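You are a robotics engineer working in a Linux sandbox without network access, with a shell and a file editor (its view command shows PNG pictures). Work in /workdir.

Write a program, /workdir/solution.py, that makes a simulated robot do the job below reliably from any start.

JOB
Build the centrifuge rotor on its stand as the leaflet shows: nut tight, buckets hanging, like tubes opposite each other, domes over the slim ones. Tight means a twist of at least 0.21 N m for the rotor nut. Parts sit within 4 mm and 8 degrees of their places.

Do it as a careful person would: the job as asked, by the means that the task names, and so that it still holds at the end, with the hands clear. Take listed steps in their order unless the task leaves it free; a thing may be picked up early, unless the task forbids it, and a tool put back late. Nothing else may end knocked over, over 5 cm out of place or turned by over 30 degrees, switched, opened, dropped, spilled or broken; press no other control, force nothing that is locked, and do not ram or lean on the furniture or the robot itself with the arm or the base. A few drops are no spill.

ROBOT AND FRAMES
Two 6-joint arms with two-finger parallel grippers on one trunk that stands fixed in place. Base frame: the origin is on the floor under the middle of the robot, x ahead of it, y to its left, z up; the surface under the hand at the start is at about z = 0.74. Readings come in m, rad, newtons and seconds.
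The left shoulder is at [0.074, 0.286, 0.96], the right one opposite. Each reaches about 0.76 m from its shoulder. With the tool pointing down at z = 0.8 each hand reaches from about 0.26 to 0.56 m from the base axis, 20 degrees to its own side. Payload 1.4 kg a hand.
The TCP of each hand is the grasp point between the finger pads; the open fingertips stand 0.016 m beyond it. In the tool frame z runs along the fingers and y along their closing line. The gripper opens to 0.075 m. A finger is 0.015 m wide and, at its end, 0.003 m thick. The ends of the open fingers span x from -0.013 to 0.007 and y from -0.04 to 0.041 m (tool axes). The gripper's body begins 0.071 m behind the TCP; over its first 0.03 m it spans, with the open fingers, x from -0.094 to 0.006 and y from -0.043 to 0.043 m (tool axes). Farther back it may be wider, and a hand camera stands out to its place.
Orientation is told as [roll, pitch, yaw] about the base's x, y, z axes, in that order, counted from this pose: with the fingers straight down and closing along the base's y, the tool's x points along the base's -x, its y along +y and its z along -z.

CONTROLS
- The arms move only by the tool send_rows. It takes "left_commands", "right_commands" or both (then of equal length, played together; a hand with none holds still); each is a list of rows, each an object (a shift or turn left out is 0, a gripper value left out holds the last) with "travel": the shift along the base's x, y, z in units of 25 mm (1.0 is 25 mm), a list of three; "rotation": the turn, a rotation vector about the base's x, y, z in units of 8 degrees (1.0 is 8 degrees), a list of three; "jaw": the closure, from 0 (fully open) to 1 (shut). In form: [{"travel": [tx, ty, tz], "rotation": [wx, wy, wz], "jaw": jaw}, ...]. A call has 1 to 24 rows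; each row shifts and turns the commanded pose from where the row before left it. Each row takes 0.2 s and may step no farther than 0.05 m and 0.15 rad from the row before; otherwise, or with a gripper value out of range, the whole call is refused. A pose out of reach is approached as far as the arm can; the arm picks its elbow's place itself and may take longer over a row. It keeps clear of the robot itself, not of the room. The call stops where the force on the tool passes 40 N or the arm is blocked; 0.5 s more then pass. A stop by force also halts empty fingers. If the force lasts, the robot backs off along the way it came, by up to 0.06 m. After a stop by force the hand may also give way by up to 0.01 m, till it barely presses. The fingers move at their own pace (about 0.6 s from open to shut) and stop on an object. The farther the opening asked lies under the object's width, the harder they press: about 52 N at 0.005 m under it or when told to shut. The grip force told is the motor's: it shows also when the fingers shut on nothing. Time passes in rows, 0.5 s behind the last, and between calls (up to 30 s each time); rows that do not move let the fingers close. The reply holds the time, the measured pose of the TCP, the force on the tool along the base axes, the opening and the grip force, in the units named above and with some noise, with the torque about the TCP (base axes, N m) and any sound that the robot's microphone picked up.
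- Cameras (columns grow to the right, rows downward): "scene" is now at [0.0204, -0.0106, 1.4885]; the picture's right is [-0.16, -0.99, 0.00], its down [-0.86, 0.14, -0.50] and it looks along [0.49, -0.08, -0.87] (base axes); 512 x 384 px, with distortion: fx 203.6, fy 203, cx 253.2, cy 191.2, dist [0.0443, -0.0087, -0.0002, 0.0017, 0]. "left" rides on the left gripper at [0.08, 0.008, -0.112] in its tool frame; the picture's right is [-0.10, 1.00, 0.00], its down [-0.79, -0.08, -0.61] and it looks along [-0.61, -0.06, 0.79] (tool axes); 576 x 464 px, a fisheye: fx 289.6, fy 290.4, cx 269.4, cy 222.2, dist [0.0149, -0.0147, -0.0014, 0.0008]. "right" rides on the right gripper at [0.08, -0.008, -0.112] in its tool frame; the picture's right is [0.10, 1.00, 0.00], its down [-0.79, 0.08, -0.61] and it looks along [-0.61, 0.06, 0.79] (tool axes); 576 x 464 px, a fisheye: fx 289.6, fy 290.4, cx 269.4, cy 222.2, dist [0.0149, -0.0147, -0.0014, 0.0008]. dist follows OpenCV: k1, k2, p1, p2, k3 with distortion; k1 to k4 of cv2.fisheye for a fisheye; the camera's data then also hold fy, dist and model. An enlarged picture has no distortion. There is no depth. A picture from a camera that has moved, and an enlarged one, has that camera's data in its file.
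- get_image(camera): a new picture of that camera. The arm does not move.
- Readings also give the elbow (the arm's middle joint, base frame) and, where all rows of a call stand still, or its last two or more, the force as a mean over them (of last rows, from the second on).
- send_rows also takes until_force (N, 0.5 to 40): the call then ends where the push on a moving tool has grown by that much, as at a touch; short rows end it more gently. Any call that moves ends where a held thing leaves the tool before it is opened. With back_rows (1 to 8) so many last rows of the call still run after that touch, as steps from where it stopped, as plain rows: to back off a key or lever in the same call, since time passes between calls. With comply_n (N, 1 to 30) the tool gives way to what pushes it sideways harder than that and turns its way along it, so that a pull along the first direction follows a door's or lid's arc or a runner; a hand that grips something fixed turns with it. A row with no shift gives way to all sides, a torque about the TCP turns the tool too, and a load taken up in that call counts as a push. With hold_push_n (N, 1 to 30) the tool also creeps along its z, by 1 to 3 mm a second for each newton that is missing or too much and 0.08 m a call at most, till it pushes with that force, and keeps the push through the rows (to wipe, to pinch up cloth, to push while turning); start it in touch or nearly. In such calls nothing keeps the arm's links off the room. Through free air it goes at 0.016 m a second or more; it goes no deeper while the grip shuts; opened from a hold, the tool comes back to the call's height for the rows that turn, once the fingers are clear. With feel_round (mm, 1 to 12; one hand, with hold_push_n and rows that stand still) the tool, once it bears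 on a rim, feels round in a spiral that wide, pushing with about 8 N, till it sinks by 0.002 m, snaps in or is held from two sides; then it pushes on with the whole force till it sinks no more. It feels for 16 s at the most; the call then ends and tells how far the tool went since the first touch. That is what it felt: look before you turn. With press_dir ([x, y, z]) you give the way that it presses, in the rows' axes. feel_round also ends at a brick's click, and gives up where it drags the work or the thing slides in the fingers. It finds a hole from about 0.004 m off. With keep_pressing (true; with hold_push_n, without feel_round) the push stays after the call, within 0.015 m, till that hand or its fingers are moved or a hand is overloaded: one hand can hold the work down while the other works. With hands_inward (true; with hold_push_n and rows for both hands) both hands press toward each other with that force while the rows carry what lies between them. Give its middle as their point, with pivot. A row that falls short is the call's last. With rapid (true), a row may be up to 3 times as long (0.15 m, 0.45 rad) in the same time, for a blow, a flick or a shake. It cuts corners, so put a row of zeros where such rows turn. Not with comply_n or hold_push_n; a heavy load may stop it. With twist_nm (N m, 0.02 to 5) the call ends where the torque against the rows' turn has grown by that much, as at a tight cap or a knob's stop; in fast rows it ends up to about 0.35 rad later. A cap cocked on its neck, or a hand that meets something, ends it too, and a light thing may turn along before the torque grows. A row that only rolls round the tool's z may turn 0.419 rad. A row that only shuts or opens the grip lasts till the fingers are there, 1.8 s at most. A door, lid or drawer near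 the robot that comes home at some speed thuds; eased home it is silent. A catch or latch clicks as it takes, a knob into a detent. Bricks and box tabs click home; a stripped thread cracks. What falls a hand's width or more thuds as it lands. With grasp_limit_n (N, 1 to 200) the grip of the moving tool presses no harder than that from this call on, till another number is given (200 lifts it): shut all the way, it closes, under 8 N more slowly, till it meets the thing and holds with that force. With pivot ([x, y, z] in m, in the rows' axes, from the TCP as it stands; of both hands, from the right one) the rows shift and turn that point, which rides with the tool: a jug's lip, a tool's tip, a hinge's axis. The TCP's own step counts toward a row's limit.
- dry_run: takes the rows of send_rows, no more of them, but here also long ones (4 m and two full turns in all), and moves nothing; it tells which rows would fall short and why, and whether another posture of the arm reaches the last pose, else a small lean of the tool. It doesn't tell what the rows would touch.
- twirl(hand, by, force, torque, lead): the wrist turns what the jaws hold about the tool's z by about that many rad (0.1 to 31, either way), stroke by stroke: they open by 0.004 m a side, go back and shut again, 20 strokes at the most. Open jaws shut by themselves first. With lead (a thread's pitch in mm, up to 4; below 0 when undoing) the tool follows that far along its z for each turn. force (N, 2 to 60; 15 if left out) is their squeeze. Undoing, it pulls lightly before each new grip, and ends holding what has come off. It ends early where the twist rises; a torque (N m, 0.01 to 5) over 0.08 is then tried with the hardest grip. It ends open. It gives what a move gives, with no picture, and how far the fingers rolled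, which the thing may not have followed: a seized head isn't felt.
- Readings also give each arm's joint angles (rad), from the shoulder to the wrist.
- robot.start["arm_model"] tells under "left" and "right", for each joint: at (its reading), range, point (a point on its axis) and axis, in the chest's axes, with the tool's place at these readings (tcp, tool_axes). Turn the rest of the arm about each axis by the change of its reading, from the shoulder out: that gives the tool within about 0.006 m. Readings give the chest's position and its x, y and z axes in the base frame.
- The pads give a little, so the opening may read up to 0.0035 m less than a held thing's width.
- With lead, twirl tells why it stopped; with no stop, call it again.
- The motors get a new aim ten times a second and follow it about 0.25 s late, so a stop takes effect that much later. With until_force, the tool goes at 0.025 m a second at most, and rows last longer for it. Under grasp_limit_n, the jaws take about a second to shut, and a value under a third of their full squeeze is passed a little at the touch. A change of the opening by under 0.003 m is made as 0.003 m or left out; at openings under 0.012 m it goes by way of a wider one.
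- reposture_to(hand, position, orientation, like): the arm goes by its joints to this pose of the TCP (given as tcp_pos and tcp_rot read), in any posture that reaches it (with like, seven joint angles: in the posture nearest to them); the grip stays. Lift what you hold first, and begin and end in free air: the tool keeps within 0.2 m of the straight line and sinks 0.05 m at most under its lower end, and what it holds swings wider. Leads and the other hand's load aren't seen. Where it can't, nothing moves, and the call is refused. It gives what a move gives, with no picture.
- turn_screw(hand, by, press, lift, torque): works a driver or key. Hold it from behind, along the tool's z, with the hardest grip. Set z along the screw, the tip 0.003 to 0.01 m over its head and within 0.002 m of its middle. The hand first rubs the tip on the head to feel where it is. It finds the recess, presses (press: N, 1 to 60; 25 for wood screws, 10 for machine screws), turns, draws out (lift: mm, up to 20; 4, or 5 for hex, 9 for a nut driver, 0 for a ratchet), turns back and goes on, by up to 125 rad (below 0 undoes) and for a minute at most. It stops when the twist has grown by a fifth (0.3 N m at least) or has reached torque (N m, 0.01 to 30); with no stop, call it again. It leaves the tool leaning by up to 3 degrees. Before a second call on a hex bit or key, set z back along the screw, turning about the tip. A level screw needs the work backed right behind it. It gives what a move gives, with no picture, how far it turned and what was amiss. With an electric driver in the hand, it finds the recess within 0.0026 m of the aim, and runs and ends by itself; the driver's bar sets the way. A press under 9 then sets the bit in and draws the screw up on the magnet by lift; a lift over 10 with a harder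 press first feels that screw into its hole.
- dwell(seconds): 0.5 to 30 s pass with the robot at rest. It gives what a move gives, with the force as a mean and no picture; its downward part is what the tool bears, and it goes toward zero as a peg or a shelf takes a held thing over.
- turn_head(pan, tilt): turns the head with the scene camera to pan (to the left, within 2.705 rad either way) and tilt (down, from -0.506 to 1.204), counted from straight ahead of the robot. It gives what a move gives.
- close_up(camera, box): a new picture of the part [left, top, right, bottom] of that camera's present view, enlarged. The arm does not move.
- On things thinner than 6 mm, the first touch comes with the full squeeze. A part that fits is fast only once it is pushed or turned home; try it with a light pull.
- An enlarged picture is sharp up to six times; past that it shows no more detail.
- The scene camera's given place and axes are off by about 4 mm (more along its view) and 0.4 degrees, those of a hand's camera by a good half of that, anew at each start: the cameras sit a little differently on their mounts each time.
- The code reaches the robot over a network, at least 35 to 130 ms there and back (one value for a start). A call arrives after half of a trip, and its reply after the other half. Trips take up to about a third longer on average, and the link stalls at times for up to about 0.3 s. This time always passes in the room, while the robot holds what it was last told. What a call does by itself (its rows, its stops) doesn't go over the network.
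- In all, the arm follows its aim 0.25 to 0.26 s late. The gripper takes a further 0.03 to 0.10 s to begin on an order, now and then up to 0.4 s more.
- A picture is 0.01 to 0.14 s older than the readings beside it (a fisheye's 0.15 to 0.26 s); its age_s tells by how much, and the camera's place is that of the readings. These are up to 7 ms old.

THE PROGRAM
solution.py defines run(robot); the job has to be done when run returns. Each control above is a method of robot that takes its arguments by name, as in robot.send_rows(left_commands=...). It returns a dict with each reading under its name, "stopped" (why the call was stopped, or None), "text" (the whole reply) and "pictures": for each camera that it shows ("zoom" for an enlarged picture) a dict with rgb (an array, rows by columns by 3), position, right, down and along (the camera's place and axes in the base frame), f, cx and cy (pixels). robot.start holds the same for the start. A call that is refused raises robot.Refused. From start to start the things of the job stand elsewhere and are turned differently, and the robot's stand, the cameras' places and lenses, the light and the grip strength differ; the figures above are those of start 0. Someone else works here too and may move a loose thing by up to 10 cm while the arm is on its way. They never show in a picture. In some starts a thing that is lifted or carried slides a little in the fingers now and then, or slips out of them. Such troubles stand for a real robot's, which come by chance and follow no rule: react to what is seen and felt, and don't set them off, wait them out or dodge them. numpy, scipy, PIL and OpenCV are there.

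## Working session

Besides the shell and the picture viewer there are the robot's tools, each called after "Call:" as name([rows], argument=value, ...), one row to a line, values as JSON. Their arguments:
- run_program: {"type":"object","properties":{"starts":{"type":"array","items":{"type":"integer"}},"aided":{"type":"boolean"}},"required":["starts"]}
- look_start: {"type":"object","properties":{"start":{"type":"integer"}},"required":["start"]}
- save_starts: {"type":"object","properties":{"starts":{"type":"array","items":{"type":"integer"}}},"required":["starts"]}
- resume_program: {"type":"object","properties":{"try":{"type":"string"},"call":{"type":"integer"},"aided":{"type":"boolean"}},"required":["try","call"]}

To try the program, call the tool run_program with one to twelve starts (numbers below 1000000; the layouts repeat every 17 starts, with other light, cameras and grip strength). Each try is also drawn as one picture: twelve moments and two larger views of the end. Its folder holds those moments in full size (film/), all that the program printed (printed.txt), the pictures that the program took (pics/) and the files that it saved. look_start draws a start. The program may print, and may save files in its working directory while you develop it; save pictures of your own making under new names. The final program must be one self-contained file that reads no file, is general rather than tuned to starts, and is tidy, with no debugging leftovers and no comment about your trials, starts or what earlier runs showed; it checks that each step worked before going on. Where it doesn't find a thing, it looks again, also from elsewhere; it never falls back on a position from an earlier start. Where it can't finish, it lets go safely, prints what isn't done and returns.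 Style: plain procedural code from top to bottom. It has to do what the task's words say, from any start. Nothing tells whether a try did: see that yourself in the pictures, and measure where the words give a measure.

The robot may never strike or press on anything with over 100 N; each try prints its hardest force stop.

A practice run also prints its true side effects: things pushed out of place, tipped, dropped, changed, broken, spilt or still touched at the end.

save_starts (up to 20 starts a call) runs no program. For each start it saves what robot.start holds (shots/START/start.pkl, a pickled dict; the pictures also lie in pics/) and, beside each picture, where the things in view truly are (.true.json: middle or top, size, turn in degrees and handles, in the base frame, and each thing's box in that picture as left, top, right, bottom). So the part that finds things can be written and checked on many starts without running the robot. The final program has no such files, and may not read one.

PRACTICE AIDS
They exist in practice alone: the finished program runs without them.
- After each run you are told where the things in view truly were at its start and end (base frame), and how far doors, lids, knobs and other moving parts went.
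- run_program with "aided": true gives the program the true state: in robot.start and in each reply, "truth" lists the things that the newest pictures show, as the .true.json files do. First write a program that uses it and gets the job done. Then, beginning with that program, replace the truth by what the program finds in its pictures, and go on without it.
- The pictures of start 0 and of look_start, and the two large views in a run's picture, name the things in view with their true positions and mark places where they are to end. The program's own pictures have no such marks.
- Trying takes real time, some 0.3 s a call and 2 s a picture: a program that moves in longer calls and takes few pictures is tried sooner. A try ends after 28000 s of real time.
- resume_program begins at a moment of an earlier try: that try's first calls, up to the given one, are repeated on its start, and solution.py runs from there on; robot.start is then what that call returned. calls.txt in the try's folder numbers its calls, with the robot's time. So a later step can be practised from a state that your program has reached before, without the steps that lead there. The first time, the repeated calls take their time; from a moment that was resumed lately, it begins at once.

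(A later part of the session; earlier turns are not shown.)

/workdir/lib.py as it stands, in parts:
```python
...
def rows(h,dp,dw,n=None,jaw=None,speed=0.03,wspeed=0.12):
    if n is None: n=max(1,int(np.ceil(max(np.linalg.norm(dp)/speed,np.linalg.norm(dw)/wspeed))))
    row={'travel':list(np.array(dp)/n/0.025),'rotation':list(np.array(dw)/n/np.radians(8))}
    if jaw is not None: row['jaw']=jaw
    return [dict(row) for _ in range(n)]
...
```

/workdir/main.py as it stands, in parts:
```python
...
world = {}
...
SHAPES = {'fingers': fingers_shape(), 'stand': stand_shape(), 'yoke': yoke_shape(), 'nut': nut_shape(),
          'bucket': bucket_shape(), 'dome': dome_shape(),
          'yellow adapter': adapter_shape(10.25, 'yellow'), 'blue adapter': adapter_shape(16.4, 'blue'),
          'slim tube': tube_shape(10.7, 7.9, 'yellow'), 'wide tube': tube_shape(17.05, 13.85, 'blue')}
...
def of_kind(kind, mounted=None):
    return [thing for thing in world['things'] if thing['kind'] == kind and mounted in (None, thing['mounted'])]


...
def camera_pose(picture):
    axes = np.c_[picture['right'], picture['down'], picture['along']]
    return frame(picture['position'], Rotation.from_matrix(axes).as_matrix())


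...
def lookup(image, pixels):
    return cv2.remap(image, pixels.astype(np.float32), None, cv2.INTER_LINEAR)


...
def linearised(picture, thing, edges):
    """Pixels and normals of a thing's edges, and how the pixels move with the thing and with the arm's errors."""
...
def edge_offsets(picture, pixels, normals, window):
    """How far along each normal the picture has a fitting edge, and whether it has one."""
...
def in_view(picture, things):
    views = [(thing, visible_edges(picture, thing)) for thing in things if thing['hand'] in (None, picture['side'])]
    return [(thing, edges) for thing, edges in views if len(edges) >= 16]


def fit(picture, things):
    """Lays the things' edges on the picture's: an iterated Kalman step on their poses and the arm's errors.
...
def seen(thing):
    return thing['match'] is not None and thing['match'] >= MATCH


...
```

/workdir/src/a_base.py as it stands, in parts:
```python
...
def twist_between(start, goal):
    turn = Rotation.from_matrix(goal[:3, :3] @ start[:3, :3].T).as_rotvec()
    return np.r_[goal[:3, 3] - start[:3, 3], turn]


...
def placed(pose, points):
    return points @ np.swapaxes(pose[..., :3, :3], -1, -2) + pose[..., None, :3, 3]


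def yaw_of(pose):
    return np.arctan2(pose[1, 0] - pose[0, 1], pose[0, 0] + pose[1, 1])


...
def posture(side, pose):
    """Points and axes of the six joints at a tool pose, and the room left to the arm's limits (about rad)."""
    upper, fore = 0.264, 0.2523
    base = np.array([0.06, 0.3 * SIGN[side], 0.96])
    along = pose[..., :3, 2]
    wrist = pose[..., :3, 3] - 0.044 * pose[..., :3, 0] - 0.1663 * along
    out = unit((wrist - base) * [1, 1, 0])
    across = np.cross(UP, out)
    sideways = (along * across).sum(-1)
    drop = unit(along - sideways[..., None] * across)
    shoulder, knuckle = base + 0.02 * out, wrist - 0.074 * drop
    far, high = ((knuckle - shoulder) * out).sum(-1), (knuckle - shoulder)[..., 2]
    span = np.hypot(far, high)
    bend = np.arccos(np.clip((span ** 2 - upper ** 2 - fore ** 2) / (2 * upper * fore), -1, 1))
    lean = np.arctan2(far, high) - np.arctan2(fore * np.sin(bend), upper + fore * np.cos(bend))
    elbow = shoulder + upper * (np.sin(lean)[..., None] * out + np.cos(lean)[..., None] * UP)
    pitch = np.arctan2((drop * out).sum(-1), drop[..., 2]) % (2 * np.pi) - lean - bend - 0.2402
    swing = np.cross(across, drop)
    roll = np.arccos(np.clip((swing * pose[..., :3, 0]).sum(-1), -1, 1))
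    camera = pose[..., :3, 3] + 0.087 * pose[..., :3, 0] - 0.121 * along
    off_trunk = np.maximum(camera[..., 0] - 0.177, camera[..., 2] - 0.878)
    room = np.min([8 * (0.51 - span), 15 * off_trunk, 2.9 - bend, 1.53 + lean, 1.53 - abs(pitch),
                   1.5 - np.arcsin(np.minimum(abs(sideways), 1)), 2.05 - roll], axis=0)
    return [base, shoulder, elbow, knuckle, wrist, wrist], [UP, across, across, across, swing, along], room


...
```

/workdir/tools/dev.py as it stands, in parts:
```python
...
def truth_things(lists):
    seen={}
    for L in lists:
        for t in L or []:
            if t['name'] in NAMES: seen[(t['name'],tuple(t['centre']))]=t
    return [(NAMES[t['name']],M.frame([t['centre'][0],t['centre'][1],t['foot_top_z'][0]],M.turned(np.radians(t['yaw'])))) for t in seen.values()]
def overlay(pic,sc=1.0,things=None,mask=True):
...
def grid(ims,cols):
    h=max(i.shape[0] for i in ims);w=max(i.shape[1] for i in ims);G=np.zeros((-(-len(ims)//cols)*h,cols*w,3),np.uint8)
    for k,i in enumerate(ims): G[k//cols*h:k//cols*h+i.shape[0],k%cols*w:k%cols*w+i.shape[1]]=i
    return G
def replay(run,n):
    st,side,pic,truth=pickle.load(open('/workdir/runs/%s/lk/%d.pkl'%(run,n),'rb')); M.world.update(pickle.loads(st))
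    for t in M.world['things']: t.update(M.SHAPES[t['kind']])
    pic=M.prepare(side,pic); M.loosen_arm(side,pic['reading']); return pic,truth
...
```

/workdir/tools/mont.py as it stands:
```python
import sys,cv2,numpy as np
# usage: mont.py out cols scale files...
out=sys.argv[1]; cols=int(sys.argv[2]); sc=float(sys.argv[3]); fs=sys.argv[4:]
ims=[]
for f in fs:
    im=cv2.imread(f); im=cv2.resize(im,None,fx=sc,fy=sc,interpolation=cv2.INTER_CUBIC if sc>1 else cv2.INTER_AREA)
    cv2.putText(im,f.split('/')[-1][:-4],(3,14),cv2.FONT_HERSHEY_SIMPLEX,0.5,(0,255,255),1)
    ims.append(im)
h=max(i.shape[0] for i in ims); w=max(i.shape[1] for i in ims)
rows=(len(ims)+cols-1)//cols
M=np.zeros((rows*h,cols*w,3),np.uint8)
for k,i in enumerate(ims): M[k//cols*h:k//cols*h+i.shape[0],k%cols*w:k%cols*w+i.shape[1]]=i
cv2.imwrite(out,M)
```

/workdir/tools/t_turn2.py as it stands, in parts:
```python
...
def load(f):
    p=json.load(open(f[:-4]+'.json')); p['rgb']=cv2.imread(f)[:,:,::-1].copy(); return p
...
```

```bash
cd /workdir; python tools/mont.py view/a.png 2 1 runs/020_start1/ov/0521.jpg runs/020_start1/ov/0523.jpg runs/020_start3/ov/0390.jpg runs/020_start3/pics/$(ls runs/020_start3/pics | grep '^390.*png' | head -1); ls runs/020_start3/pics | tail -4; cat tools/dev.py
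```

```text
475_zoom.json
475_zoom.png
477_left.json
477_left.png
import sys; sys.path.insert(0,'/workdir')
import numpy as np, cv2, pickle, time
import main as M
np.set_printoptions(precision=2,suppress=True,linewidth=200)
NAMES={'rotor stand':'stand','rotor yoke':'yoke','rotor nut':'nut','rotor bucket':'bucket','yellow tube adapter':'yellow adapter','blue tube adapter':'blue adapter','slim spin tube':'slim tube','wide spin tube':'wide tube','aerosol dome':'dome'}
class Fake:
    def __init__(s,start): s.start=start
def truth_things(lists):
    seen={}
    for L in lists:
        for t in L or []:
            if t['name'] in NAMES: seen[(t['name'],tuple(t['centre']))]=t
    return [(NAMES[t['name']],M.frame([t['centre'][0],t['centre'][1],t['foot_top_z'][0]],M.turned(np.radians(t['yaw'])))) for t in seen.values()]
def overlay(pic,sc=1.0,things=None,mask=True):
    im=np.clip((pic['rgb'][:,:,::-1]/255.)**0.75*255,0,255).astype(np.uint8)
    im=cv2.resize(im,None,fx=sc,fy=sc,interpolation=cv2.INTER_CUBIC)
    if mask:
        cs,_=cv2.findContours(cv2.resize((pic['free']>0.5).astype(np.uint8),None,fx=sc,fy=sc,interpolation=cv2.INTER_NEAREST),cv2.RETR_LIST,cv2.CHAIN_APPROX_SIMPLE); cv2.drawContours(im,cs,-1,(120,60,60),1)
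    for t,e in M.in_view(pic,things or M.world['things']):
        u,n,own,_=M.linearised(pic,t,e); k=max(1,.35e-3*np.median(np.linalg.norm(own[:,0,:3],axis=1))); o,f=M.edge_offsets(pic,u,n,1.5*k)
        for q,ok in zip(u,f&(abs(o)<1.5*k)):
            cv2.circle(im,tuple(np.round(((q+.5)*sc-.5)*16).astype(int)),14,(0,255,0) if ok else (255,0,255),-1,cv2.LINE_AA,4)
        if t['match'] is not None: cv2.putText(im,'%d'%(t['match']*100),tuple((u.mean(0)*sc).astype(int)),0,0.45,(0,255,255),1)
    return im
def grid(ims,cols):
    h=max(i.shape[0] for i in ims);w=max(i.shape[1] for i in ims);G=np.zeros((-(-len(ims)//cols)*h,cols*w,3),np.uint8)
    for k,i in enumerate(ims): G[k//cols*h:k//cols*h+i.shape[0],k%cols*w:k%cols*w+i.shape[1]]=i
    return G
def replay(run,n):
    st,side,pic,truth=pickle.load(open('/workdir/runs/%s/lk/%d.pkl'%(run,n),'rb')); M.world.update(pickle.loads(st))
    for t in M.world['things']: t.update(M.SHAPES[t['kind']])
    pic=M.prepare(side,pic); M.loosen_arm(side,pic['reading']); return pic,truth
def plot(x,y,cols=None,w=800,h=170,title='',line=True):
    im=np.full((h,w,3),255,np.uint8); x=np.asarray(x,float); y=np.asarray(y,float); lo,hi=np.percentile(y,[0.5,99.5]); pad=(hi-lo)*.08+1e-9; lo-=pad; hi+=pad
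    X=(40+(x-x.min())/(np.ptp(x)+1e-9)*(w-50)).astype(int); Y=((hi-y)/(hi-lo)*h).astype(int)
    st=10**np.floor(np.log10((hi-lo)/2.5)); st*=(1,2,5)[min(2,int((hi-lo)/st/9))]
    for v in np.arange(np.ceil(lo/st)*st,hi,st):
        yy=int((hi-v)/(hi-lo)*h); cv2.line(im,(38,yy),(w,yy),(225,225,225)); cv2.putText(im,'%.3g'%round(v,6),(0,yy+4),0,.35,(0,0,0))
    if line: cv2.polylines(im,[np.c_[X,Y].astype(np.int32)],False,(200,200,200))
    for k in range(len(X)): cv2.circle(im,(int(X[k]),int(Y[k])),2,(0,0,0) if cols is None else tuple(map(int,cols[k])),-1)
    cv2.putText(im,'%s x:%.3g..%.3g'%(title,x.min(),x.max()),(45,11),0,.4,(0,100,0)); im[-1]=0; return imTraceback (most recent call last):
  File "/workdir/tools/mont.py", line 6, in <module>
    im=cv2.imread(f); im=cv2.resize(im,None,fx=sc,fy=sc,interpolation=cv2.INTER_CUBIC if sc>1 else cv2.INTER_AREA)
                         ~~~~~~~~~~^^^^^^^^^^^^^^^^^^^^^^^^^^^^^^^^^^^^^^^^^^^^^^^^^^^^^^^^^^^^^^^^^^^^^^^^^^^^^^^
cv2.error: OpenCV(4.12.0) /io/opencv/modules/imgproc/src/resize.cpp:4208: error: (-215:Assertion failed) !ssize.empty() in function 'resize'
```

View /workdir/view/a.png

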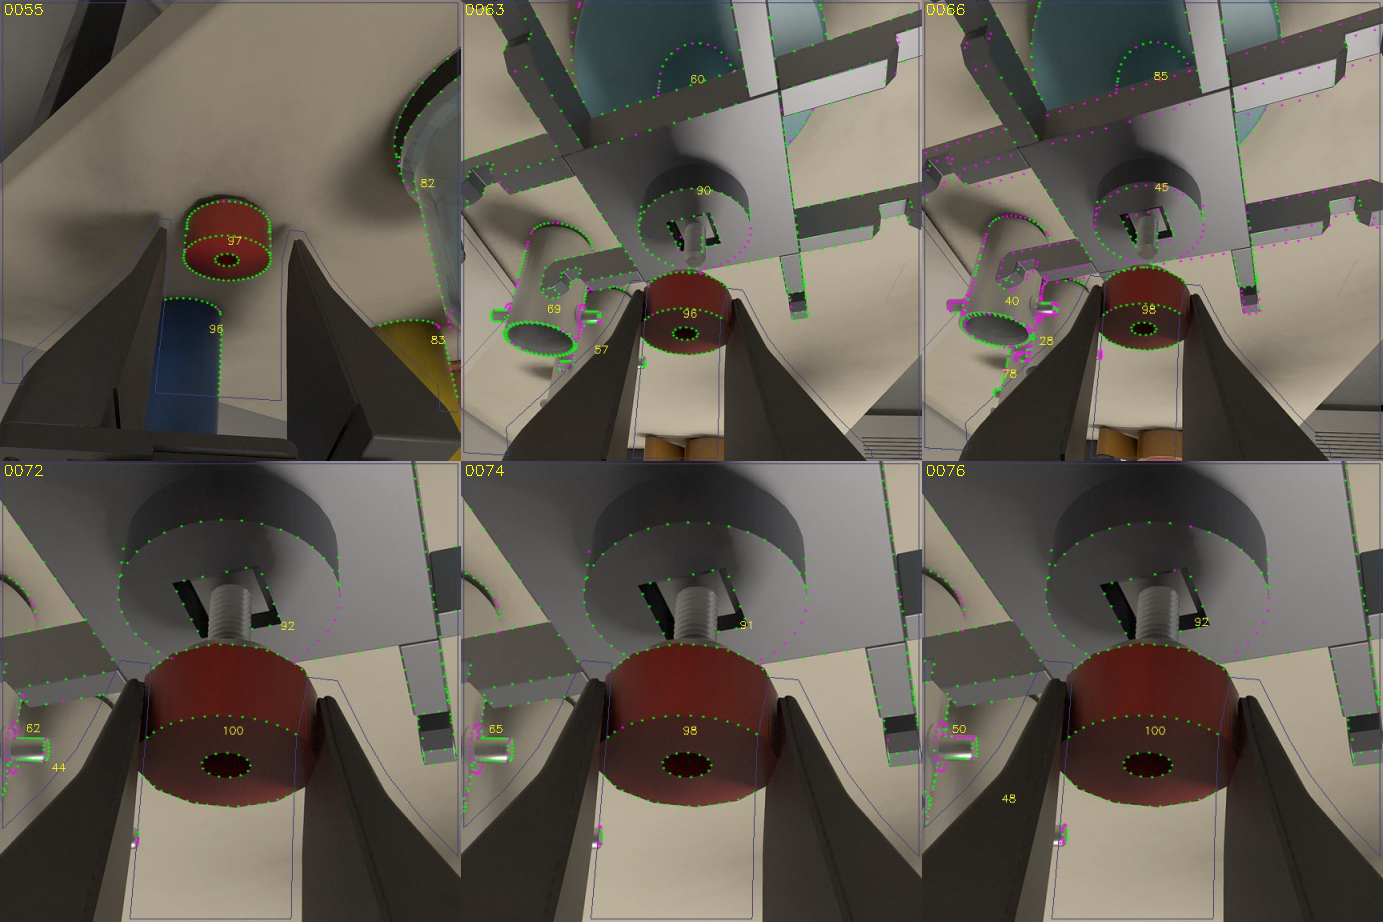

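```bash
cd /workdir; python tools/mont.py view/a.png 2 1 runs/020_start1/ov/0521.jpg runs/020_start1/ov/0523.jpg runs/020_start3/ov/0390.jpg runs/020_start3/ov/0396.jpg
```

```text
(no output)
```

View /workdir/view/a.png

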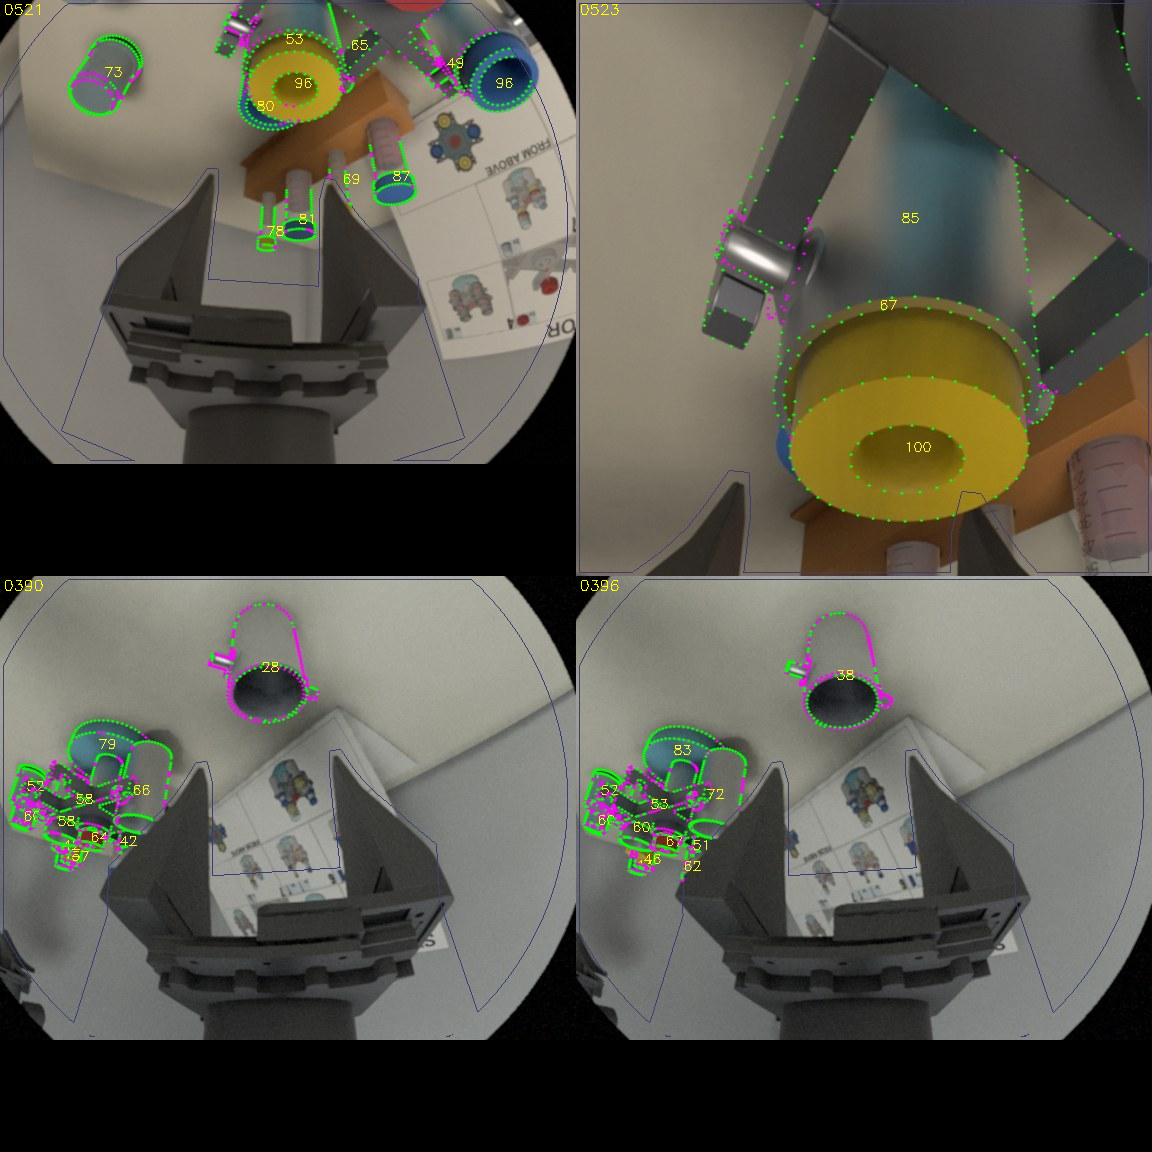

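```bash
cd /workdir; cat tools/t_plan.py; cat > tools/t_time.py <<'EOF'
import sys,os,re,pickle,glob
run=sys.argv[1]; L=open(f'/workdir/runs/{run}/log.txt').read().split('\n')
ph=None; last=None; rows=[]
for l in L:
    if l.startswith('####'): ph=l[5:]; rows.append([ph,None,None,0,0,0,0])
    m=re.match(r'\s+c(\d+) t(\d+) . n(\d+)',l)
    if m: rows[-1][3]+=1; rows[-1][5]=int(m[2]); rows[-1][6]+=int(m[3])
    m=re.match(r'L(\d+)',l)
    if m:
        t=os.path.getmtime(f'/workdir/runs/{run}/ov/%04d.jpg'%int(m[1])); rows[-1][2]=t; rows[-1][4]+=1
        if rows[-1][1] is None: rows[-1][1]=t
p=0
for r in rows: print('%-16s real %4.0f moves %d looks %d sim %d rows %d'%(r[0],r[2]-r[1],r[3],r[4],r[5]-p,r[6])); p=r[5]
EOF
python tools/t_time.py 020_start0; python tools/t_time.py 020_start2; sed -n '/#### insert_adapters/,+42p' runs/020_start2/log.txt | cut -c1-190
```

```text
from dev import *
import json
def truth(s):
    return truth_things([json.load(open(f'/workdir/shots/{s}/pics/000_{c}.true.json'))['things'] for c in('scene','left','right')])
def seat(sup,over,off,turn=0): return dict(support=sup,over=over,offset=np.array(off,float),turn=turn)
for s in range(17):
    d=pickle.load(open(f'/workdir/shots/{s}/start.pkl','rb')); M.begin(Fake(d)); W=M.world; W['rack']=[]
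    for k,T in truth(s): t=M.add_thing(k,T,(0.4,0.2,0.05,0.5))
    W['rack']=[[*t['pose'][:2,3],.035,.802] for t in W['things'] if t['kind'].endswith('tube')]
    out=[];t0=time.time()
    def do(kind,seats,side):
        res=[]
        far=lambda q:-np.linalg.norm(M.seat_pose(q)[:2,3]-[.06,.3*M.SIGN[side]])
        for q in sorted(seats,key=far):
            k=q.get('kind',kind); c=M.of_kind(k,False)
            if not c: continue
            ps=[M.plan_grip(side,t,q) for t in c]; p=max(ps,key=lambda p:p['score']+2*np.linalg.norm(p['thing']['pose'][:2,3]-[.06,.3*M.SIGN[side]]))
            out.append('%s%.1f/%d'%(k[:2],p['score'],round(p['tilt']*57.3))); p['thing'].update(pose=M.seat_pose(q),mounted=True); res.append(p['thing'])
        return res
    y,=do('yoke',[seat(M.of_kind('stand')[0],85,[0,0,0])],'left')
    B=do('bucket',[seat(y,12,[75,0,-68],k*np.pi/2) for k in range(4)],'left')
    B.sort(key=lambda b:np.linalg.norm(b['pose'][:2,3]-[.06,-.3])); col=dict(zip(map(id,B),['blue','yellow','yellow','blue']))
    A=do('',[dict(seat(b,88,[0,0,-85]),kind=col[id(b)]+' adapter') for b in B],'right')
    do('',[dict(seat(a,95,[0,0,-91]),kind='slim tube' if a['kind'][0]=='y' else 'wide tube') for a in A],'right')
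    do('dome',[seat(b,88,[0,0,0]) for b in B if col[id(b)]=='yellow'],'right')
    print(s,'%.1f'%(time.time()-t0),' '.join(out))
survey           real   49 moves 7 looks 10 sim 28 rows 80
mount_yoke       real   74 moves 24 looks 7 sim 47 rows 135
fasten_nut       real  791 moves 196 looks 32 sim 455 rows 1470
hang_buckets     real  500 moves 155 looks 45 sim 313 rows 961
insert_adapters  real  365 moves 104 looks 35 sim 201 rows 578
insert_tubes     real  519 moves 135 looks 42 sim 253 rows 723
put_on_domes     real  159 moves 43 looks 17 sim 85 rows 236
survey           real   50 moves 9 looks 11 sim 30 rows 89
mount_yoke       real  170 moves 50 looks 15 sim 94 rows 267
fasten_nut       real  729 moves 195 looks 31 sim 444 rows 1446
hang_buckets     real  377 moves 113 looks 38 sim 225 rows 657
insert_adapters  real  397 moves 110 looks 40 sim 211 rows 594
insert_tubes     real  416 moves 109 looks 36 sim 210 rows 590
put_on_domes     real  281 moves 75 looks 24 sim 145 rows 415
#### insert_adapters
== take right blue adapter score0.99 tilt36 take-20 put25
  c463 t796 l n4 d[0.1 -0.1 9.9] r[-0.0 -0.0 0.0] -> [454.8 -7.1 912.6] F[0.5 -0.2 0.1] T[0.01 -0.02 0.00] w65.1  
  c464 t800 l n20 d[-213.2 421.3 114.6] r[-4.4 23.3 6.6] -> [259.5 447.7 1022.4] F[-1.2 0.0 -0.3] T[-0.01 -0.02 -0.02] w75.0  
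  c465 t804 r n16 d[260.1 257.1 -130.4] r[-5.1 -28.0 -19.4] -> [531.9 -198.9 902.8] F[-0.5 -1.1 -0.6] T[-0.01 0.01 -0.01] w57.7  
L466 r f289 corr[-0.6 -0.9 1.5 0.1 -0.2 -0.1] bl4:89 ye5:90 ye6:93 nu9:79 wi10:80 yo12:68 wi13:83 sl14:35 bu17:63 bu18:89
  c467 t806 r n5 d[-0.0 1.8 -37.6] r[-0.6 -0.1 0.4] -> [533.8 -195.9 866.2] F[-0.2 0.0 -0.2] T[0.00 0.00 0.01] w57.7  
L468 r f534 corr[-0.0 -0.9 0.5 -0.0 0.1 -0.0] bl4:93 wi10:78 bu18:85
  c469 t808 r n5 d[-2.6 -0.9 -23.4] r[-0.1 0.1 0.2] -> [531.6 -196.9 841.8] F[0.2 -0.2 0.2] T[-0.02 0.04 0.02] w57.7  
L470 r f515 corr[-0.2 -0.2 0.6 -0.0 0.0 0.0] bl4:85 wi10:80 yo12:80 bu18:83
  c471 t810 r n4 d[-0.0 -0.5 -1.2] r[-0.1 0.3 -0.1] -> [531.1 -197.7 840.7] F[-0.8 -0.9 1.2] T[-0.01 0.03 0.00] w57.7  
  c472 t812 r n1 d[0.0 0.0 0.0] r[0.0 0.0 0.0] -> [530.9 -198.7 839.9] F[-0.5 -0.7 0.7] T[0.00 0.00 0.00] w41.5  
== take -> True
== set_in right blue adapter score0.99 tilt36 take-20 put25
  c473 t814 r n8 d[1.8 -0.4 139.3] r[0.0 0.0 -0.0] -> [525.2 -200.0 969.1] F[-0.7 0.8 -1.1] T[0.03 -0.01 -0.02] w41.5  
  c474 t815 r n4 d[6.0 1.6 9.9] r[0.4 -1.7 -0.0] -> [530.2 -198.1 978.7] F[0.8 -0.7 -1.2] T[-0.01 0.00 -0.02] w41.5  
  c475 t818 r n12 d[2.1 120.1 3.2] r[1.7 0.5 44.9] -> [538.0 -79.6 988.1] F[-0.5 -0.8 -0.6] T[-0.05 -0.02 -0.02] w41.5  
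  c476 t819 r n4 d[-3.7 1.4 -14.8] r[-0.8 0.3 0.4] -> [535.8 -77.5 971.7] F[1.0 0.2 -0.5] T[0.01 0.04 0.00] w41.5  
  c477 t821 r n4 d[-1.2 -0.5 1.4] r[-0.2 -0.2 -0.1] -> [534.8 -78.8 969.6] F[1.5 -0.6 -0.9] T[0.02 0.00 0.00] w41.5  
L478 r f433 corr[0.3 1.0 0.3 -0.0 -0.0 0.0] bl4:89 nu9:95 yo12:85 bu15:76 bu17:67
     held blue adapter at [542.8 -74.2 916.9] lean[0.6 -0.0] yaw45.2 inhand[-4.0 -0.2 9.8 36.1 -0.2] ([0.545, -0.065, 0.917], -23.0, 1)
  c479 t823 r n4 d[-2.3 0.1 -2.8] r[-0.0 -0.6 -0.1] -> [533.0 -78.4 966.1] F[1.6 0.3 0.3] T[0.01 0.04 0.00] w41.5  
  c480 t824 r n4 d[-0.2 0.8 1.0] r[-0.0 0.3 0.0] -> [531.4 -78.0 966.9] F[-0.3 0.1 -1.4] T[0.01 0.02 0.01] w41.5  
L481 r f444 corr[-0.0 0.2 0.6 0.0 -0.0 0.0] bl4:88 nu9:96 yo12:82 bu15:74 bu17:66
     held blue adapter at [539.6 -74.3 914.5] lean[0.1 0.2] yaw45.2 inhand[-4.0 -0.2 9.9 36.1 -0.2] ([0.541, -0.066, 0.915], -23.0, 0)
  c482 t826 r n4 d[1.3 0.4 -3.4] r[0.2 -0.1 -0.1] -> [532.3 -77.9 966.9] F[0.1 0.0 -1.4] T[0.00 0.00 0.04] w41.5  
  c483 t828 r n4 d[0.4 0.4 -2.8] r[0.2 0.1 -0.1] -> [533.7 -76.3 967.4] F[0.5 -0.1 -0.2] T[-0.03 -0.02 -0.02] w41.5  
L484 r f439 corr[-0.4 0.7 1.0 0.0 -0.0 -0.0] bl4:92 nu9:100 yo12:81 bu15:73 bu17:68
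     held blue adapter at [542.1 -71.7 915.5] lean[-0.5 -0.1] yaw45.2 inhand[-4.0 -0.1 9.9 36.1 -0.2] ([0.544, -0.063, 0.916], -23.0, 1)
  c485 t830 r n4 d[-0.6 -2.0 -5.2] r[-0.1 0.5 -0.1] -> [532.7 -77.4 961.6] F[-1.5 -0.8 -1.1] T[-0.04 0.02 -0.01] w41.5  
  c486 t831 r n4 d[0.0 -0.2 1.4] r[0.1 0.0 -0.1] -> [533.0 -77.5 962.9] F[0.1 0.7 -0.7] T[-0.04 0.01 0.01] w41.5  
L487 r f450 corr[-1.0 1.4 0.8 0.0 -0.0 0.0] bl4:88 nu9:96 yo12:82 bu15:75 bu17:65
     held blue adapter at [540.4 -72.4 910.7] lean[0.0 -0.0] yaw45.1 inhand[-4.1 -0.1 9.9 36.1 -0.2] ([0.542, -0.063, 0.911], -23.0, 0)
  c488 t833 r n4 d[0.8 -1.6 -1.6] r[0.0 -0.0 -0.0] -> [533.0 -77.6 962.8] F[-1.3 -0.6 -0.6] T[-0.05 0.03 0.00] w41.5  
L489 r f450 corr[-0.6 1.2 0.5 0.0 0.0 0.0] bl4:88 nu9:96 yo12:84 bu15:74 bu17:66
     held blue adapter at [540.7 -72.7 910.3] lean[0.0 -0.0] yaw45.0 inhand[-4.1 -0.1 9.9 36.1 -0.2] ([0.542, -0.063, 0.911], -23.0, 0)
  c490 t835 r n4 d[0.5 -1.5 -1.3] r[-0.0 -0.0 0.0] -> [532.7 -78.1 960.5] F[0.2 1.9 -0.4] T[-0.04 0.01 0.01] w41.5  
  c491 t836 r n4 d[0.2 0.1 1.5] r[-0.1 -0.2 0.1] -> [533.0 -78.0 960.3] F[-0.3 0.5 -0.7] T[0.00 0.00 -0.02] w41.5  
L492 r f454 corr[-0.3 0.7 0.5 0.1 0.0 0.0] bl4:89 nu9:98 yo12:85 bu15:75 bu17:64
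     held blue adapter at [540.9 -73.6 907.9] lean[0.1 -0.0] yaw44.9 inhand[-4.0 -0.1 9.9 36.1 -0.2] ([0.542, -0.064, 0.908], -23.0, 0)
  c493 t838 r n5 d[0.2 -0.7 -8.0] r[-0.0 -0.0 0.1] -> [532.8 -78.4 951.6] F[0.6 -0.1 0.2] T[0.01 0.05 0.03] w41.5  
  c494 t840 r n5 d[-0.1 0.0 -8.0] r[-0.0 -0.0 -0.0] -> [533.4 -79.6 945.1] F[0.8 0.3 0.3] T[-0.07 0.02 0.01] w41.5  
  c495 t842 r n7 d[-0.3 0.1 -22.0] r[-0.0 -0.0 -0.0] -> [533.9 -79.1 926.6] F[0.3 0.3 0.3] T[0.03 0.05 0.03] w41.5  
```

```bash
cd /workdir; cat > tools/t_off.py <<'EOF'
from dev import *
import glob,os
for run in sys.argv[1:]:
    R={'left':[],'right':[]}
    for n in sorted(int(os.path.basename(f)[:-4]) for f in glob.glob(f'/workdir/runs/{run}/lk/*.pkl')):
        st,side,pic,truth=pickle.load(open(f'/workdir/runs/{run}/lk/{n}.pkl','rb')); W=pickle.loads(st)
        a=W['reading'][side]; b=M.camera_pose(pic)@np.linalg.inv(W['mount'][side]); t=M.twist_between(a,b)
        R[side].append(np.r_[t[:3]*1e3,a[:3,:3].T@t[:3]*1e3,a[:3,:3].T@t[3:]*57.3])
    for s in R:
        r=np.array(R[s]); print(run,s,len(r),'base',r[:,:3].mean(0),r[:,:3].std(0),'tool',r[:,3:6].mean(0),r[:,3:6].std(0),'rot',r[:,6:].mean(0),r[:,6:].std(0), 'mount',W['mount'][s][:3,3]*1e3)
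EOF
python tools/t_off.py 020_start0 020_start1 020_start2 020_start3; cat runs/020_start2/pics/$(ls runs/020_start2/pics | grep zoom.json | head -1)
```

```text
020_start0 left 57 base [ 0.13 -0.22  0.3 ] [0.18 0.35 0.22] tool [-0.45 -0.1   0.01] [0.26 0.24 0.17] rot [ 0.01  0.   -0.02] [0.05 0.05 0.05] mount [  79.94    7.63 -112.28]
020_start0 right 131 base [-0.21  0.44  0.55] [0.24 0.38 0.24] tool [-0.35  0.4  -0.42] [0.28 0.41 0.31] rot [ 0.03  0.06 -0.01] [0.05 0.06 0.04] mount [  80.41   -7.46 -111.94]
020_start1 left 50 base [-0.12  0.03  0.1 ] [0.26 0.15 0.17] tool [ 0.01 -0.13 -0.14] [0.22 0.17 0.18] rot [-0.    0.01  0.07] [0.04 0.03 0.03] mount [  79.44    8.1  -112.06]
020_start1 right 77 base [ 0.24  0.21 -0.37] [0.24 0.65 0.2 ] tool [0.34 0.12 0.24] [0.33 0.64 0.21] rot [ 0.03 -0.03  0.  ] [0.04 0.04 0.03] mount [  78.8    -7.64 -111.64]
020_start2 left 60 base [ 0.47 -0.24  0.22] [0.23 0.28 0.15] tool [-0.58  0.    0.16] [0.26 0.16 0.15] rot [ 0.03 -0.01 -0.07] [0.04 0.03 0.04] mount [  79.88    7.49 -112.33]
020_start2 right 135 base [-0.25  0.24  0.6 ] [0.25 0.55 0.21] tool [-0.35  0.27 -0.5 ] [0.21 0.6  0.2 ] rot [ 0.01 -0.   -0.01] [0.06 0.04 0.04] mount [  80.74   -7.98 -112.18]
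020_start3 left 61 base [ 0.12 -0.12  0.34] [0.14 0.21 0.22] tool [-0.35 -0.03 -0.19] [0.2  0.17 0.16] rot [-0.07 -0.07 -0.05] [0.05 0.05 0.04] mount [  79.88    7.88 -112.1 ]
020_start3 right 35 base [0.02 0.17 0.05] [0.35 0.47 0.18] tool [-0.22 -0.04  0.03] [0.44 0.3  0.26] rot [-0.01  0.02 -0.03] [0.04 0.04 0.03] mount [  80.2    -7.02 -112.33]
{"position": [0.2049, -0.2874, 1.1294], "right": [-0.0932, 0.9953, -0.0232], "down": [0.6139, 0.0759, 0.7857], "along": [0.7838, 0.059, -0.6181], "f": 1244.9, "cx": -342.3, "cy": 626.3, "age_s": 0.206}
```

```bash
cd /workdir; cat > tools/t_near.py <<'EOF'
from dev import *
import json
def truth(s):
    return truth_things([json.load(open(f'/workdir/shots/{s}/pics/000_{c}.true.json'))['things'] for c in('scene','left','right')])
for s in range(17):
    T=truth(s); S=[p for k,p in T if k=='stand'][0]
    B=np.array([M.placed(S,np.array([[.075*np.cos(a),.075*np.sin(a),0]]))[0] for a in np.arange(4)*np.pi/2])
    out=[]
    for k,p in T:
        if k in('stand','yoke'): continue
        d=np.linalg.norm(p[:2,3]-S[:2,3])*1e3; b=np.linalg.norm(B[:,:2]-p[:2,3],axis=1).min()*1e3-25-M.SHAPES[k]['radius']*1e3
        if b<45: out.append('%s d%.0f gap%.0f at%.0f'%(k,d,b,np.degrees(np.arctan2(*(p[:2,3]-S[:2,3])[::-1]))))
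    print(s,len(T),S[:2,3],'%.0f'%np.degrees(M.yaw_of(S)),' | '.join(out))
EOF
python tools/t_near.py
```

```text
0 16 [ 0.48 -0.03] -75 blue adapter d143 gap39 at-103
1 16 [ 0.47 -0.09] -86 blue adapter d117 gap-4 at-81
2 16 [ 0.47 -0.08] -82 blue adapter d139 gap32 at-57
3 16 [ 0.47 -0.05] -122 blue adapter d134 gap17 at-109
4 16 [ 0.47 -0.09] -118 bucket d159 gap35 at55
5 16 [ 0.47 -0.07] -117 blue adapter d142 gap23 at-107
6 16 [ 0.5  -0.03] -117 blue adapter d142 gap22 at-110
7 16 [ 0.49 -0.08] -93 blue adapter d156 gap37 at-103
8 16 [ 0.5  -0.08] -53 blue adapter d137 gap37 at-111
9 16 [ 0.49 -0.05] -69 dome d159 gap32 at-150
10 16 [ 0.49 -0.03] -73 blue adapter d151 gap38 at-143 | yellow adapter d161 gap41 at-80
11 16 [ 0.47 -0.03] -79 yellow adapter d151 gap31 at-72
12 16 [ 0.49 -0.06] -77 blue adapter d159 gap39 at-160
13 16 [ 0.51 -0.07] -124 blue adapter d152 gap31 at-123 | bucket d145 gap31 at78
14 16 [ 0.49 -0.04] -76 blue adapter d126 gap23 at-104 | yellow adapter d135 gap21 at-59
15 16 [ 0.51 -0.09] -110 bucket d157 gap34 at59
16 16 [ 0.49 -0.02] -76 blue adapter d155 gap34 at-78
```

```bash
cd /workdir; cat > tools/t_faint.py <<'EOF'
from dev import *
import glob,os
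def gradients2(picture,pixels,normals,steps,spread):
    probes=pixels[:,None]+normals[:,None]*steps[:,None]
    tang=normals[:,None,::-1]*[1,-1]
    gx,gy=(np.mean([M.lookup(picture[k],probes+tang*s) for s in spread],0) for k in('gx','gy'))
    nx,ny=normals.T[:,:,None,None]
    return np.linalg.norm(gx*nx+gy*ny,axis=2),np.linalg.norm(gy*nx-gx*ny,axis=2)
def frac(pic,u,n,scale,spread,thr,ratio=2.2):
    w=1.5*scale; steps=np.arange(-np.ceil(w)-.5,np.ceil(w)+.6,.5); a,b=gradients2(pic,u,n,steps,spread)
    h=a[:,1:-1]; return ((h>a[:,:-2])&(h>=a[:,2:])&(h>ratio*b[:,1:-1])&(h>thr)&(abs(steps[1:-1])<=w)).any(1).mean()
rng=np.random.default_rng(0)
opts=[((0,),.012),((0,),.008),((-2.5,0,2.5),.012),((-2.5,0,2.5),.008),((-2.5,0,2.5),.006),((-4,-2,0,2,4),.006),((-4,-2,0,2,4),.0045)]
for run in sys.argv[1:]:
    ns=sorted(int(os.path.basename(f)[:-4]) for f in glob.glob(f'/workdir/runs/{run}/lk/*.pkl'))
    R={}
    for n in ns[::3]:
        pic,truth=replay(run,n); M.fit(pic,M.world['things'])
        for t,e in M.in_view(pic,M.world['things'][2:]):
            if len(e)<60: continue
            u,nn,own,_=M.linearised(pic,t,e); sc=max(1,.35e-3*np.median(np.linalg.norm(own[:,0,:3],axis=1)))
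            d=rng.normal(size=2); d*=12*sc/np.linalg.norm(d)
            R.setdefault((t['kind'][-6:],'wide' if 'dist' in pic else 'zoom'),[]).append([[frac(pic,u+q,nn,sc,*o) for o in opts] for q in(0,d)])
    print(run,'noise',np.median(np.abs(pic['gx'][pic['free']>0])).round(4))
    for k in sorted(R):
        if k[0] in('bucket','dome','yoke','m tube'):
            r=np.array(R[k])*100; print('  %-16s %3d p10'%(' '.join(k),len(r)),np.percentile(r[:,0],10,axis=0).round(),'med',np.median(r[:,0],axis=0).round(),'false p90',np.percentile(r[:,1],90,axis=0).round())
EOF
time python tools/t_faint.py 020_start3 020_start1 020_start2
```

```text
020_start3 noise 0.0032
  bucket wide       18 p10 [56. 56. 48. 48. 48. 48. 48.] med [69. 69. 76. 76. 76. 75. 75.] false p90 [26. 26. 28. 28. 28. 29. 29.]
  bucket zoom       23 p10 [63. 63. 67. 67. 67. 67. 67.] med [69. 69. 72. 72. 72. 74. 74.] false p90 [29. 32. 32. 35. 37. 38. 40.]
  dome wide          6 p10 [79. 79. 79. 79. 79. 80. 80.] med [80. 80. 81. 81. 81. 81. 81.] false p90 [11. 14.  9. 10. 12. 15. 17.]
  dome zoom          4 p10 [64. 67. 63. 66. 66. 68. 68.] med [69. 69. 71. 71. 71. 72. 72.] false p90 [39. 41. 42. 49. 51. 45. 46.]
  m tube wide        1 p10 [80. 80. 76. 76. 76. 77. 77.] med [80. 80. 76. 76. 76. 77. 77.] false p90 [ 9.  9.  9.  9.  9. 11. 11.]
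  yoke wide          7 p10 [46. 46. 48. 48. 48. 48. 48.] med [47. 47. 49. 49. 49. 48. 48.] false p90 [26. 26. 27. 28. 28. 28. 29.]
  yoke zoom         18 p10 [82. 82. 83. 83. 83. 85. 85.] med [88. 88. 88. 89. 89. 88. 89.] false p90 [24. 29. 25. 32. 36. 34. 38.]
020_start1 noise 0.0026
  bucket wide        4 p10 [66. 67. 67. 68. 69. 68. 69.] med [76. 76. 79. 79. 79. 78. 78.] false p90 [22. 23. 21. 23. 24. 23. 23.]
  bucket zoom       47 p10 [55. 55. 55. 55. 55. 54. 54.] med [67. 67. 67. 67. 67. 68. 68.] false p90 [28. 30. 28. 29. 30. 30. 32.]
  dome wide          4 p10 [75. 76. 73. 73. 73. 71. 71.] med [78. 78. 78. 78. 78. 79. 79.] false p90 [12. 13. 10. 11. 12. 12. 12.]
  dome zoom          4 p10 [77. 77. 79. 79. 79. 78. 78.] med [77. 78. 80. 80. 80. 78. 78.] false p90 [36. 37. 37. 38. 40. 39. 40.]
  m tube wide        5 p10 [58. 58. 58. 58. 58. 59. 59.] med [61. 61. 71. 71. 71. 76. 76.] false p90 [34. 34. 33. 33. 33. 33. 33.]
  m tube zoom        5 p10 [83. 83. 84. 84. 84. 85. 85.] med [87. 87. 87. 87. 87. 87. 87.] false p90 [29. 32. 30. 31. 32. 34. 35.]
  yoke wide          2 p10 [64. 64. 62. 62. 62. 64. 64.] med [69. 69. 67. 67. 67. 69. 69.] false p90 [21. 22. 19. 21. 22. 24. 26.]
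  yoke zoom         31 p10 [81. 81. 82. 82. 82. 82. 82.] med [87. 87. 87. 87. 87. 90. 90.] false p90 [26. 34. 25. 26. 32. 31. 35.]
020_start2 noise 0.004
  bucket wide       16 p10 [53. 53. 58. 58. 58. 57. 57.] med [69. 69. 69. 69. 69. 69. 69.] false p90 [26. 26. 27. 27. 27. 25. 27.]
  bucket zoom       80 p10 [52. 52. 54. 54. 54. 53. 53.] med [68. 68. 68. 69. 69. 69. 69.] false p90 [32. 34. 32. 34. 35. 34. 35.]
  dome wide          4 p10 [77. 77. 76. 76. 76. 76. 76.] med [79. 79. 79. 79. 79. 79. 79.] false p90 [44. 45. 44. 45. 45. 43. 44.]
  dome zoom         18 p10 [66. 66. 69. 70. 71. 71. 72.] med [77. 78. 78. 79. 79. 80. 80.] false p90 [33. 34. 35. 35. 37. 34. 35.]
  m tube wide        3 p10 [79. 79. 77. 77. 77. 79. 79.] med [84. 84. 83. 83. 83. 84. 84.] false p90 [14. 17. 15. 17. 18. 20. 22.]
  m tube zoom        8 p10 [68. 68. 69. 69. 69. 71. 71.] med [80. 80. 79. 79. 79. 79. 79.] false p90 [28. 28. 29. 29. 30. 34. 34.]
  yoke wide          6 p10 [58. 58. 57. 57. 57. 58. 58.] med [61. 61. 60. 60. 60. 63. 63.] false p90 [25. 25. 28. 29. 29. 33. 34.]
  yoke zoom         44 p10 [73. 73. 73. 73. 73. 74. 74.] med [84. 85. 85. 85. 86. 85. 85.] false p90 [29. 33. 27. 29. 31. 31. 33.]
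real	0m31.714s
user	0m55.656s
sys	0m0.433s
```

```bash
cd /workdir; cat > tools/t_dbg.py <<'EOF'
from dev import *
ims=[]
for n in (390,396):
    pic,truth=replay('020_start3',n)
    t=[t for t in M.of_kind('bucket',False)][0]
    print(np.sqrt(np.diag(M.world['cov'][t['slot'],t['slot']]))*np.r_[[1e3]*3,[57.3]*3],t['doubt'],t['pose'][:3,3])
    a=overlay(pic,3,[t])[30:520,560:1000]
    M.fit(pic,M.world['things']); print(t['match'],t['pose'][:3,3])
    b=overlay(pic,3,[t])[30:520,560:1000]
    raw=cv2.resize(pic['rgb'][:,:,::-1],None,fx=3,fy=3,interpolation=cv2.INTER_CUBIC)[30:520,560:1000]
    ims+=[raw,a,b]
cv2.imwrite('view/a.png',grid(ims,3))
EOF
python tools/t_dbg.py
```

```text
[2.12 1.69 0.67 0.06 0.06 0.33] [0. 0. 0. 0. 0. 0.] [0.55 0.18 0.74]
0.2863070539419087 [0.55 0.18 0.74]
[1.84 1.29 0.32 0.08 0.09 0.5 ] [0. 0. 0. 0. 0. 0.] [0.55 0.19 0.74]
0.3884297520661157 [0.55 0.19 0.74]
```

View /workdir/view/a.png

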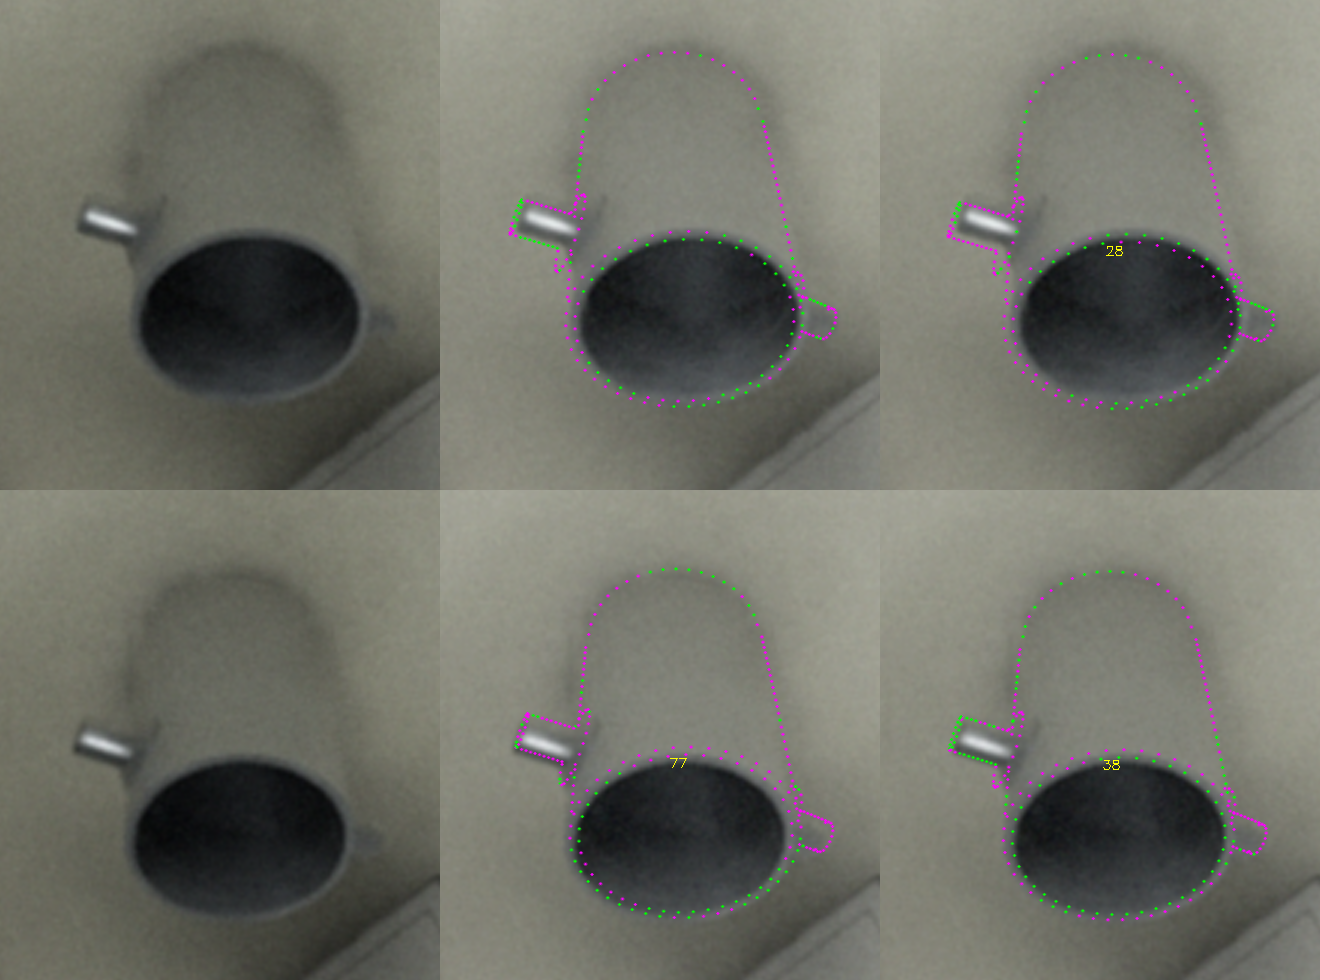

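```bash
cd /workdir; cat > tools/t_grp.py <<'EOF'
from dev import *
import glob,os
R={}
for run in sys.argv[1:]:
    ns=sorted(int(os.path.basename(f)[:-4]) for f in glob.glob(f'/workdir/runs/{run}/lk/*.pkl'))
    for n in ns[::2]:
        pic,truth=replay(run,n); M.fit(pic,M.world['things'])
        for t,e in M.in_view(pic,M.of_kind('bucket')+M.of_kind('dome')):
            if len(e)<80 or not M.seen(t): continue
            u,nn,own,_=M.linearised(pic,t,e); sc=max(1,.35e-3*np.median(np.linalg.norm(own[:,0,:3],axis=1)))
            o,f=M.edge_offsets(pic,u,nn,1.5*sc); ok=f&(abs(o)<1.5*sc)
            r=np.hypot(e[:,0],e[:,1])*1e3; z=e[:,2]*1e3; vert=abs(e[:,5])>.999
            if t['kind']=='bucket':
                y=abs(e[:,1])*1e3; pin=(abs(z-68)<9.1)&(y>26)
                G={'outer':(z>87.7)&(r>24),'inner':(z>87.7)&(r<24),'foot':z<1,'wall':vert&~pin,'pinend':pin&(y>38.9),'collar':pin&(y<26.8),'pinside':pin&(y>26.8)&(y<38.9)}
                full=any(np.linalg.norm(a['pose'][:2,3]-t['pose'][:2,3])<.01 for a in M.world['things'] if 'adapter' in a['kind'] and a['mounted'])
                key=('held' if t['hand'] else 'full' if full else 'hung' if t['mounted'] else 'loose')
            else:
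                G={'foot':abs(z-1.2)<.01,'ring':abs(z-8.3)<.01,'shoulder':abs(z-55.8)<.01,'top':z>60,'wall':vert}; key='dome'
            for g,m in G.items():
                if m.sum()>4: R.setdefault((key,'wide' if 'dist' in pic else 'zoom'),{}).setdefault(g,[]).append((ok[m].mean(),m.sum()))
for k in sorted(R): print(k,' '.join('%s %d/%d(n%d)'%(g,np.percentile(np.array(v)[:,0],10)*100,np.median(np.array(v)[:,0])*100,np.median(np.array(v)[:,1])) for g,v in R[k].items()))
EOF
time python tools/t_grp.py 020_start3 020_start1 020_start2 020_start0
```

```text
('dome', 'wide') foot 81/92(n27) ring 51/82(n31) shoulder 26/63(n46) top 34/56(n39) wall 59/78(n32)
('dome', 'zoom') foot 85/96(n25) ring 82/90(n31) shoulder 25/38(n32) top 61/77(n37) wall 78/87(n21)
('full', 'wide') outer 46/60(n30) inner 50/74(n25) wall 38/61(n29) pinend 22/39(n20) collar 9/20(n15) pinside 0/50(n20) foot 67/85(n21)
('full', 'zoom') outer 49/77(n29) inner 71/92(n24) wall 53/75(n26) pinend 45/68(n17) collar 6/20(n17) pinside 30/50(n20) foot 33/50(n18)
('held', 'zoom') outer 70/93(n31) inner 80/91(n33) foot 10/25(n20) wall 72/87(n44) pinend 32/66(n17) collar 10/34(n20) pinside 32/50(n20)
('hung', 'wide') outer 54/76(n45) inner 70/80(n41) foot 20/70(n21) wall 61/71(n35) pinend 29/42(n17) collar 12/25(n12) pinside 34/53(n18)
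('hung', 'zoom') outer 66/86(n28) inner 73/95(n24) wall 44/78(n16) pinend 42/69(n17) collar 6/18(n16) pinside 22/50(n20) foot 19/52(n14)
('loose', 'wide') outer 44/77(n45) inner 75/100(n41) foot 35/74(n21) wall 65/76(n50) pinend 23/47(n17) collar 9/20(n20) pinside 30/50(n20)
('loose', 'zoom') outer 38/78(n36) inner 82/95(n34) foot 42/68(n20) wall 65/80(n40) pinend 35/55(n17) collar 7/20(n20) pinside 37/65(n20)
real	0m50.754s
user	1m39.823s
sys	0m0.519s
```

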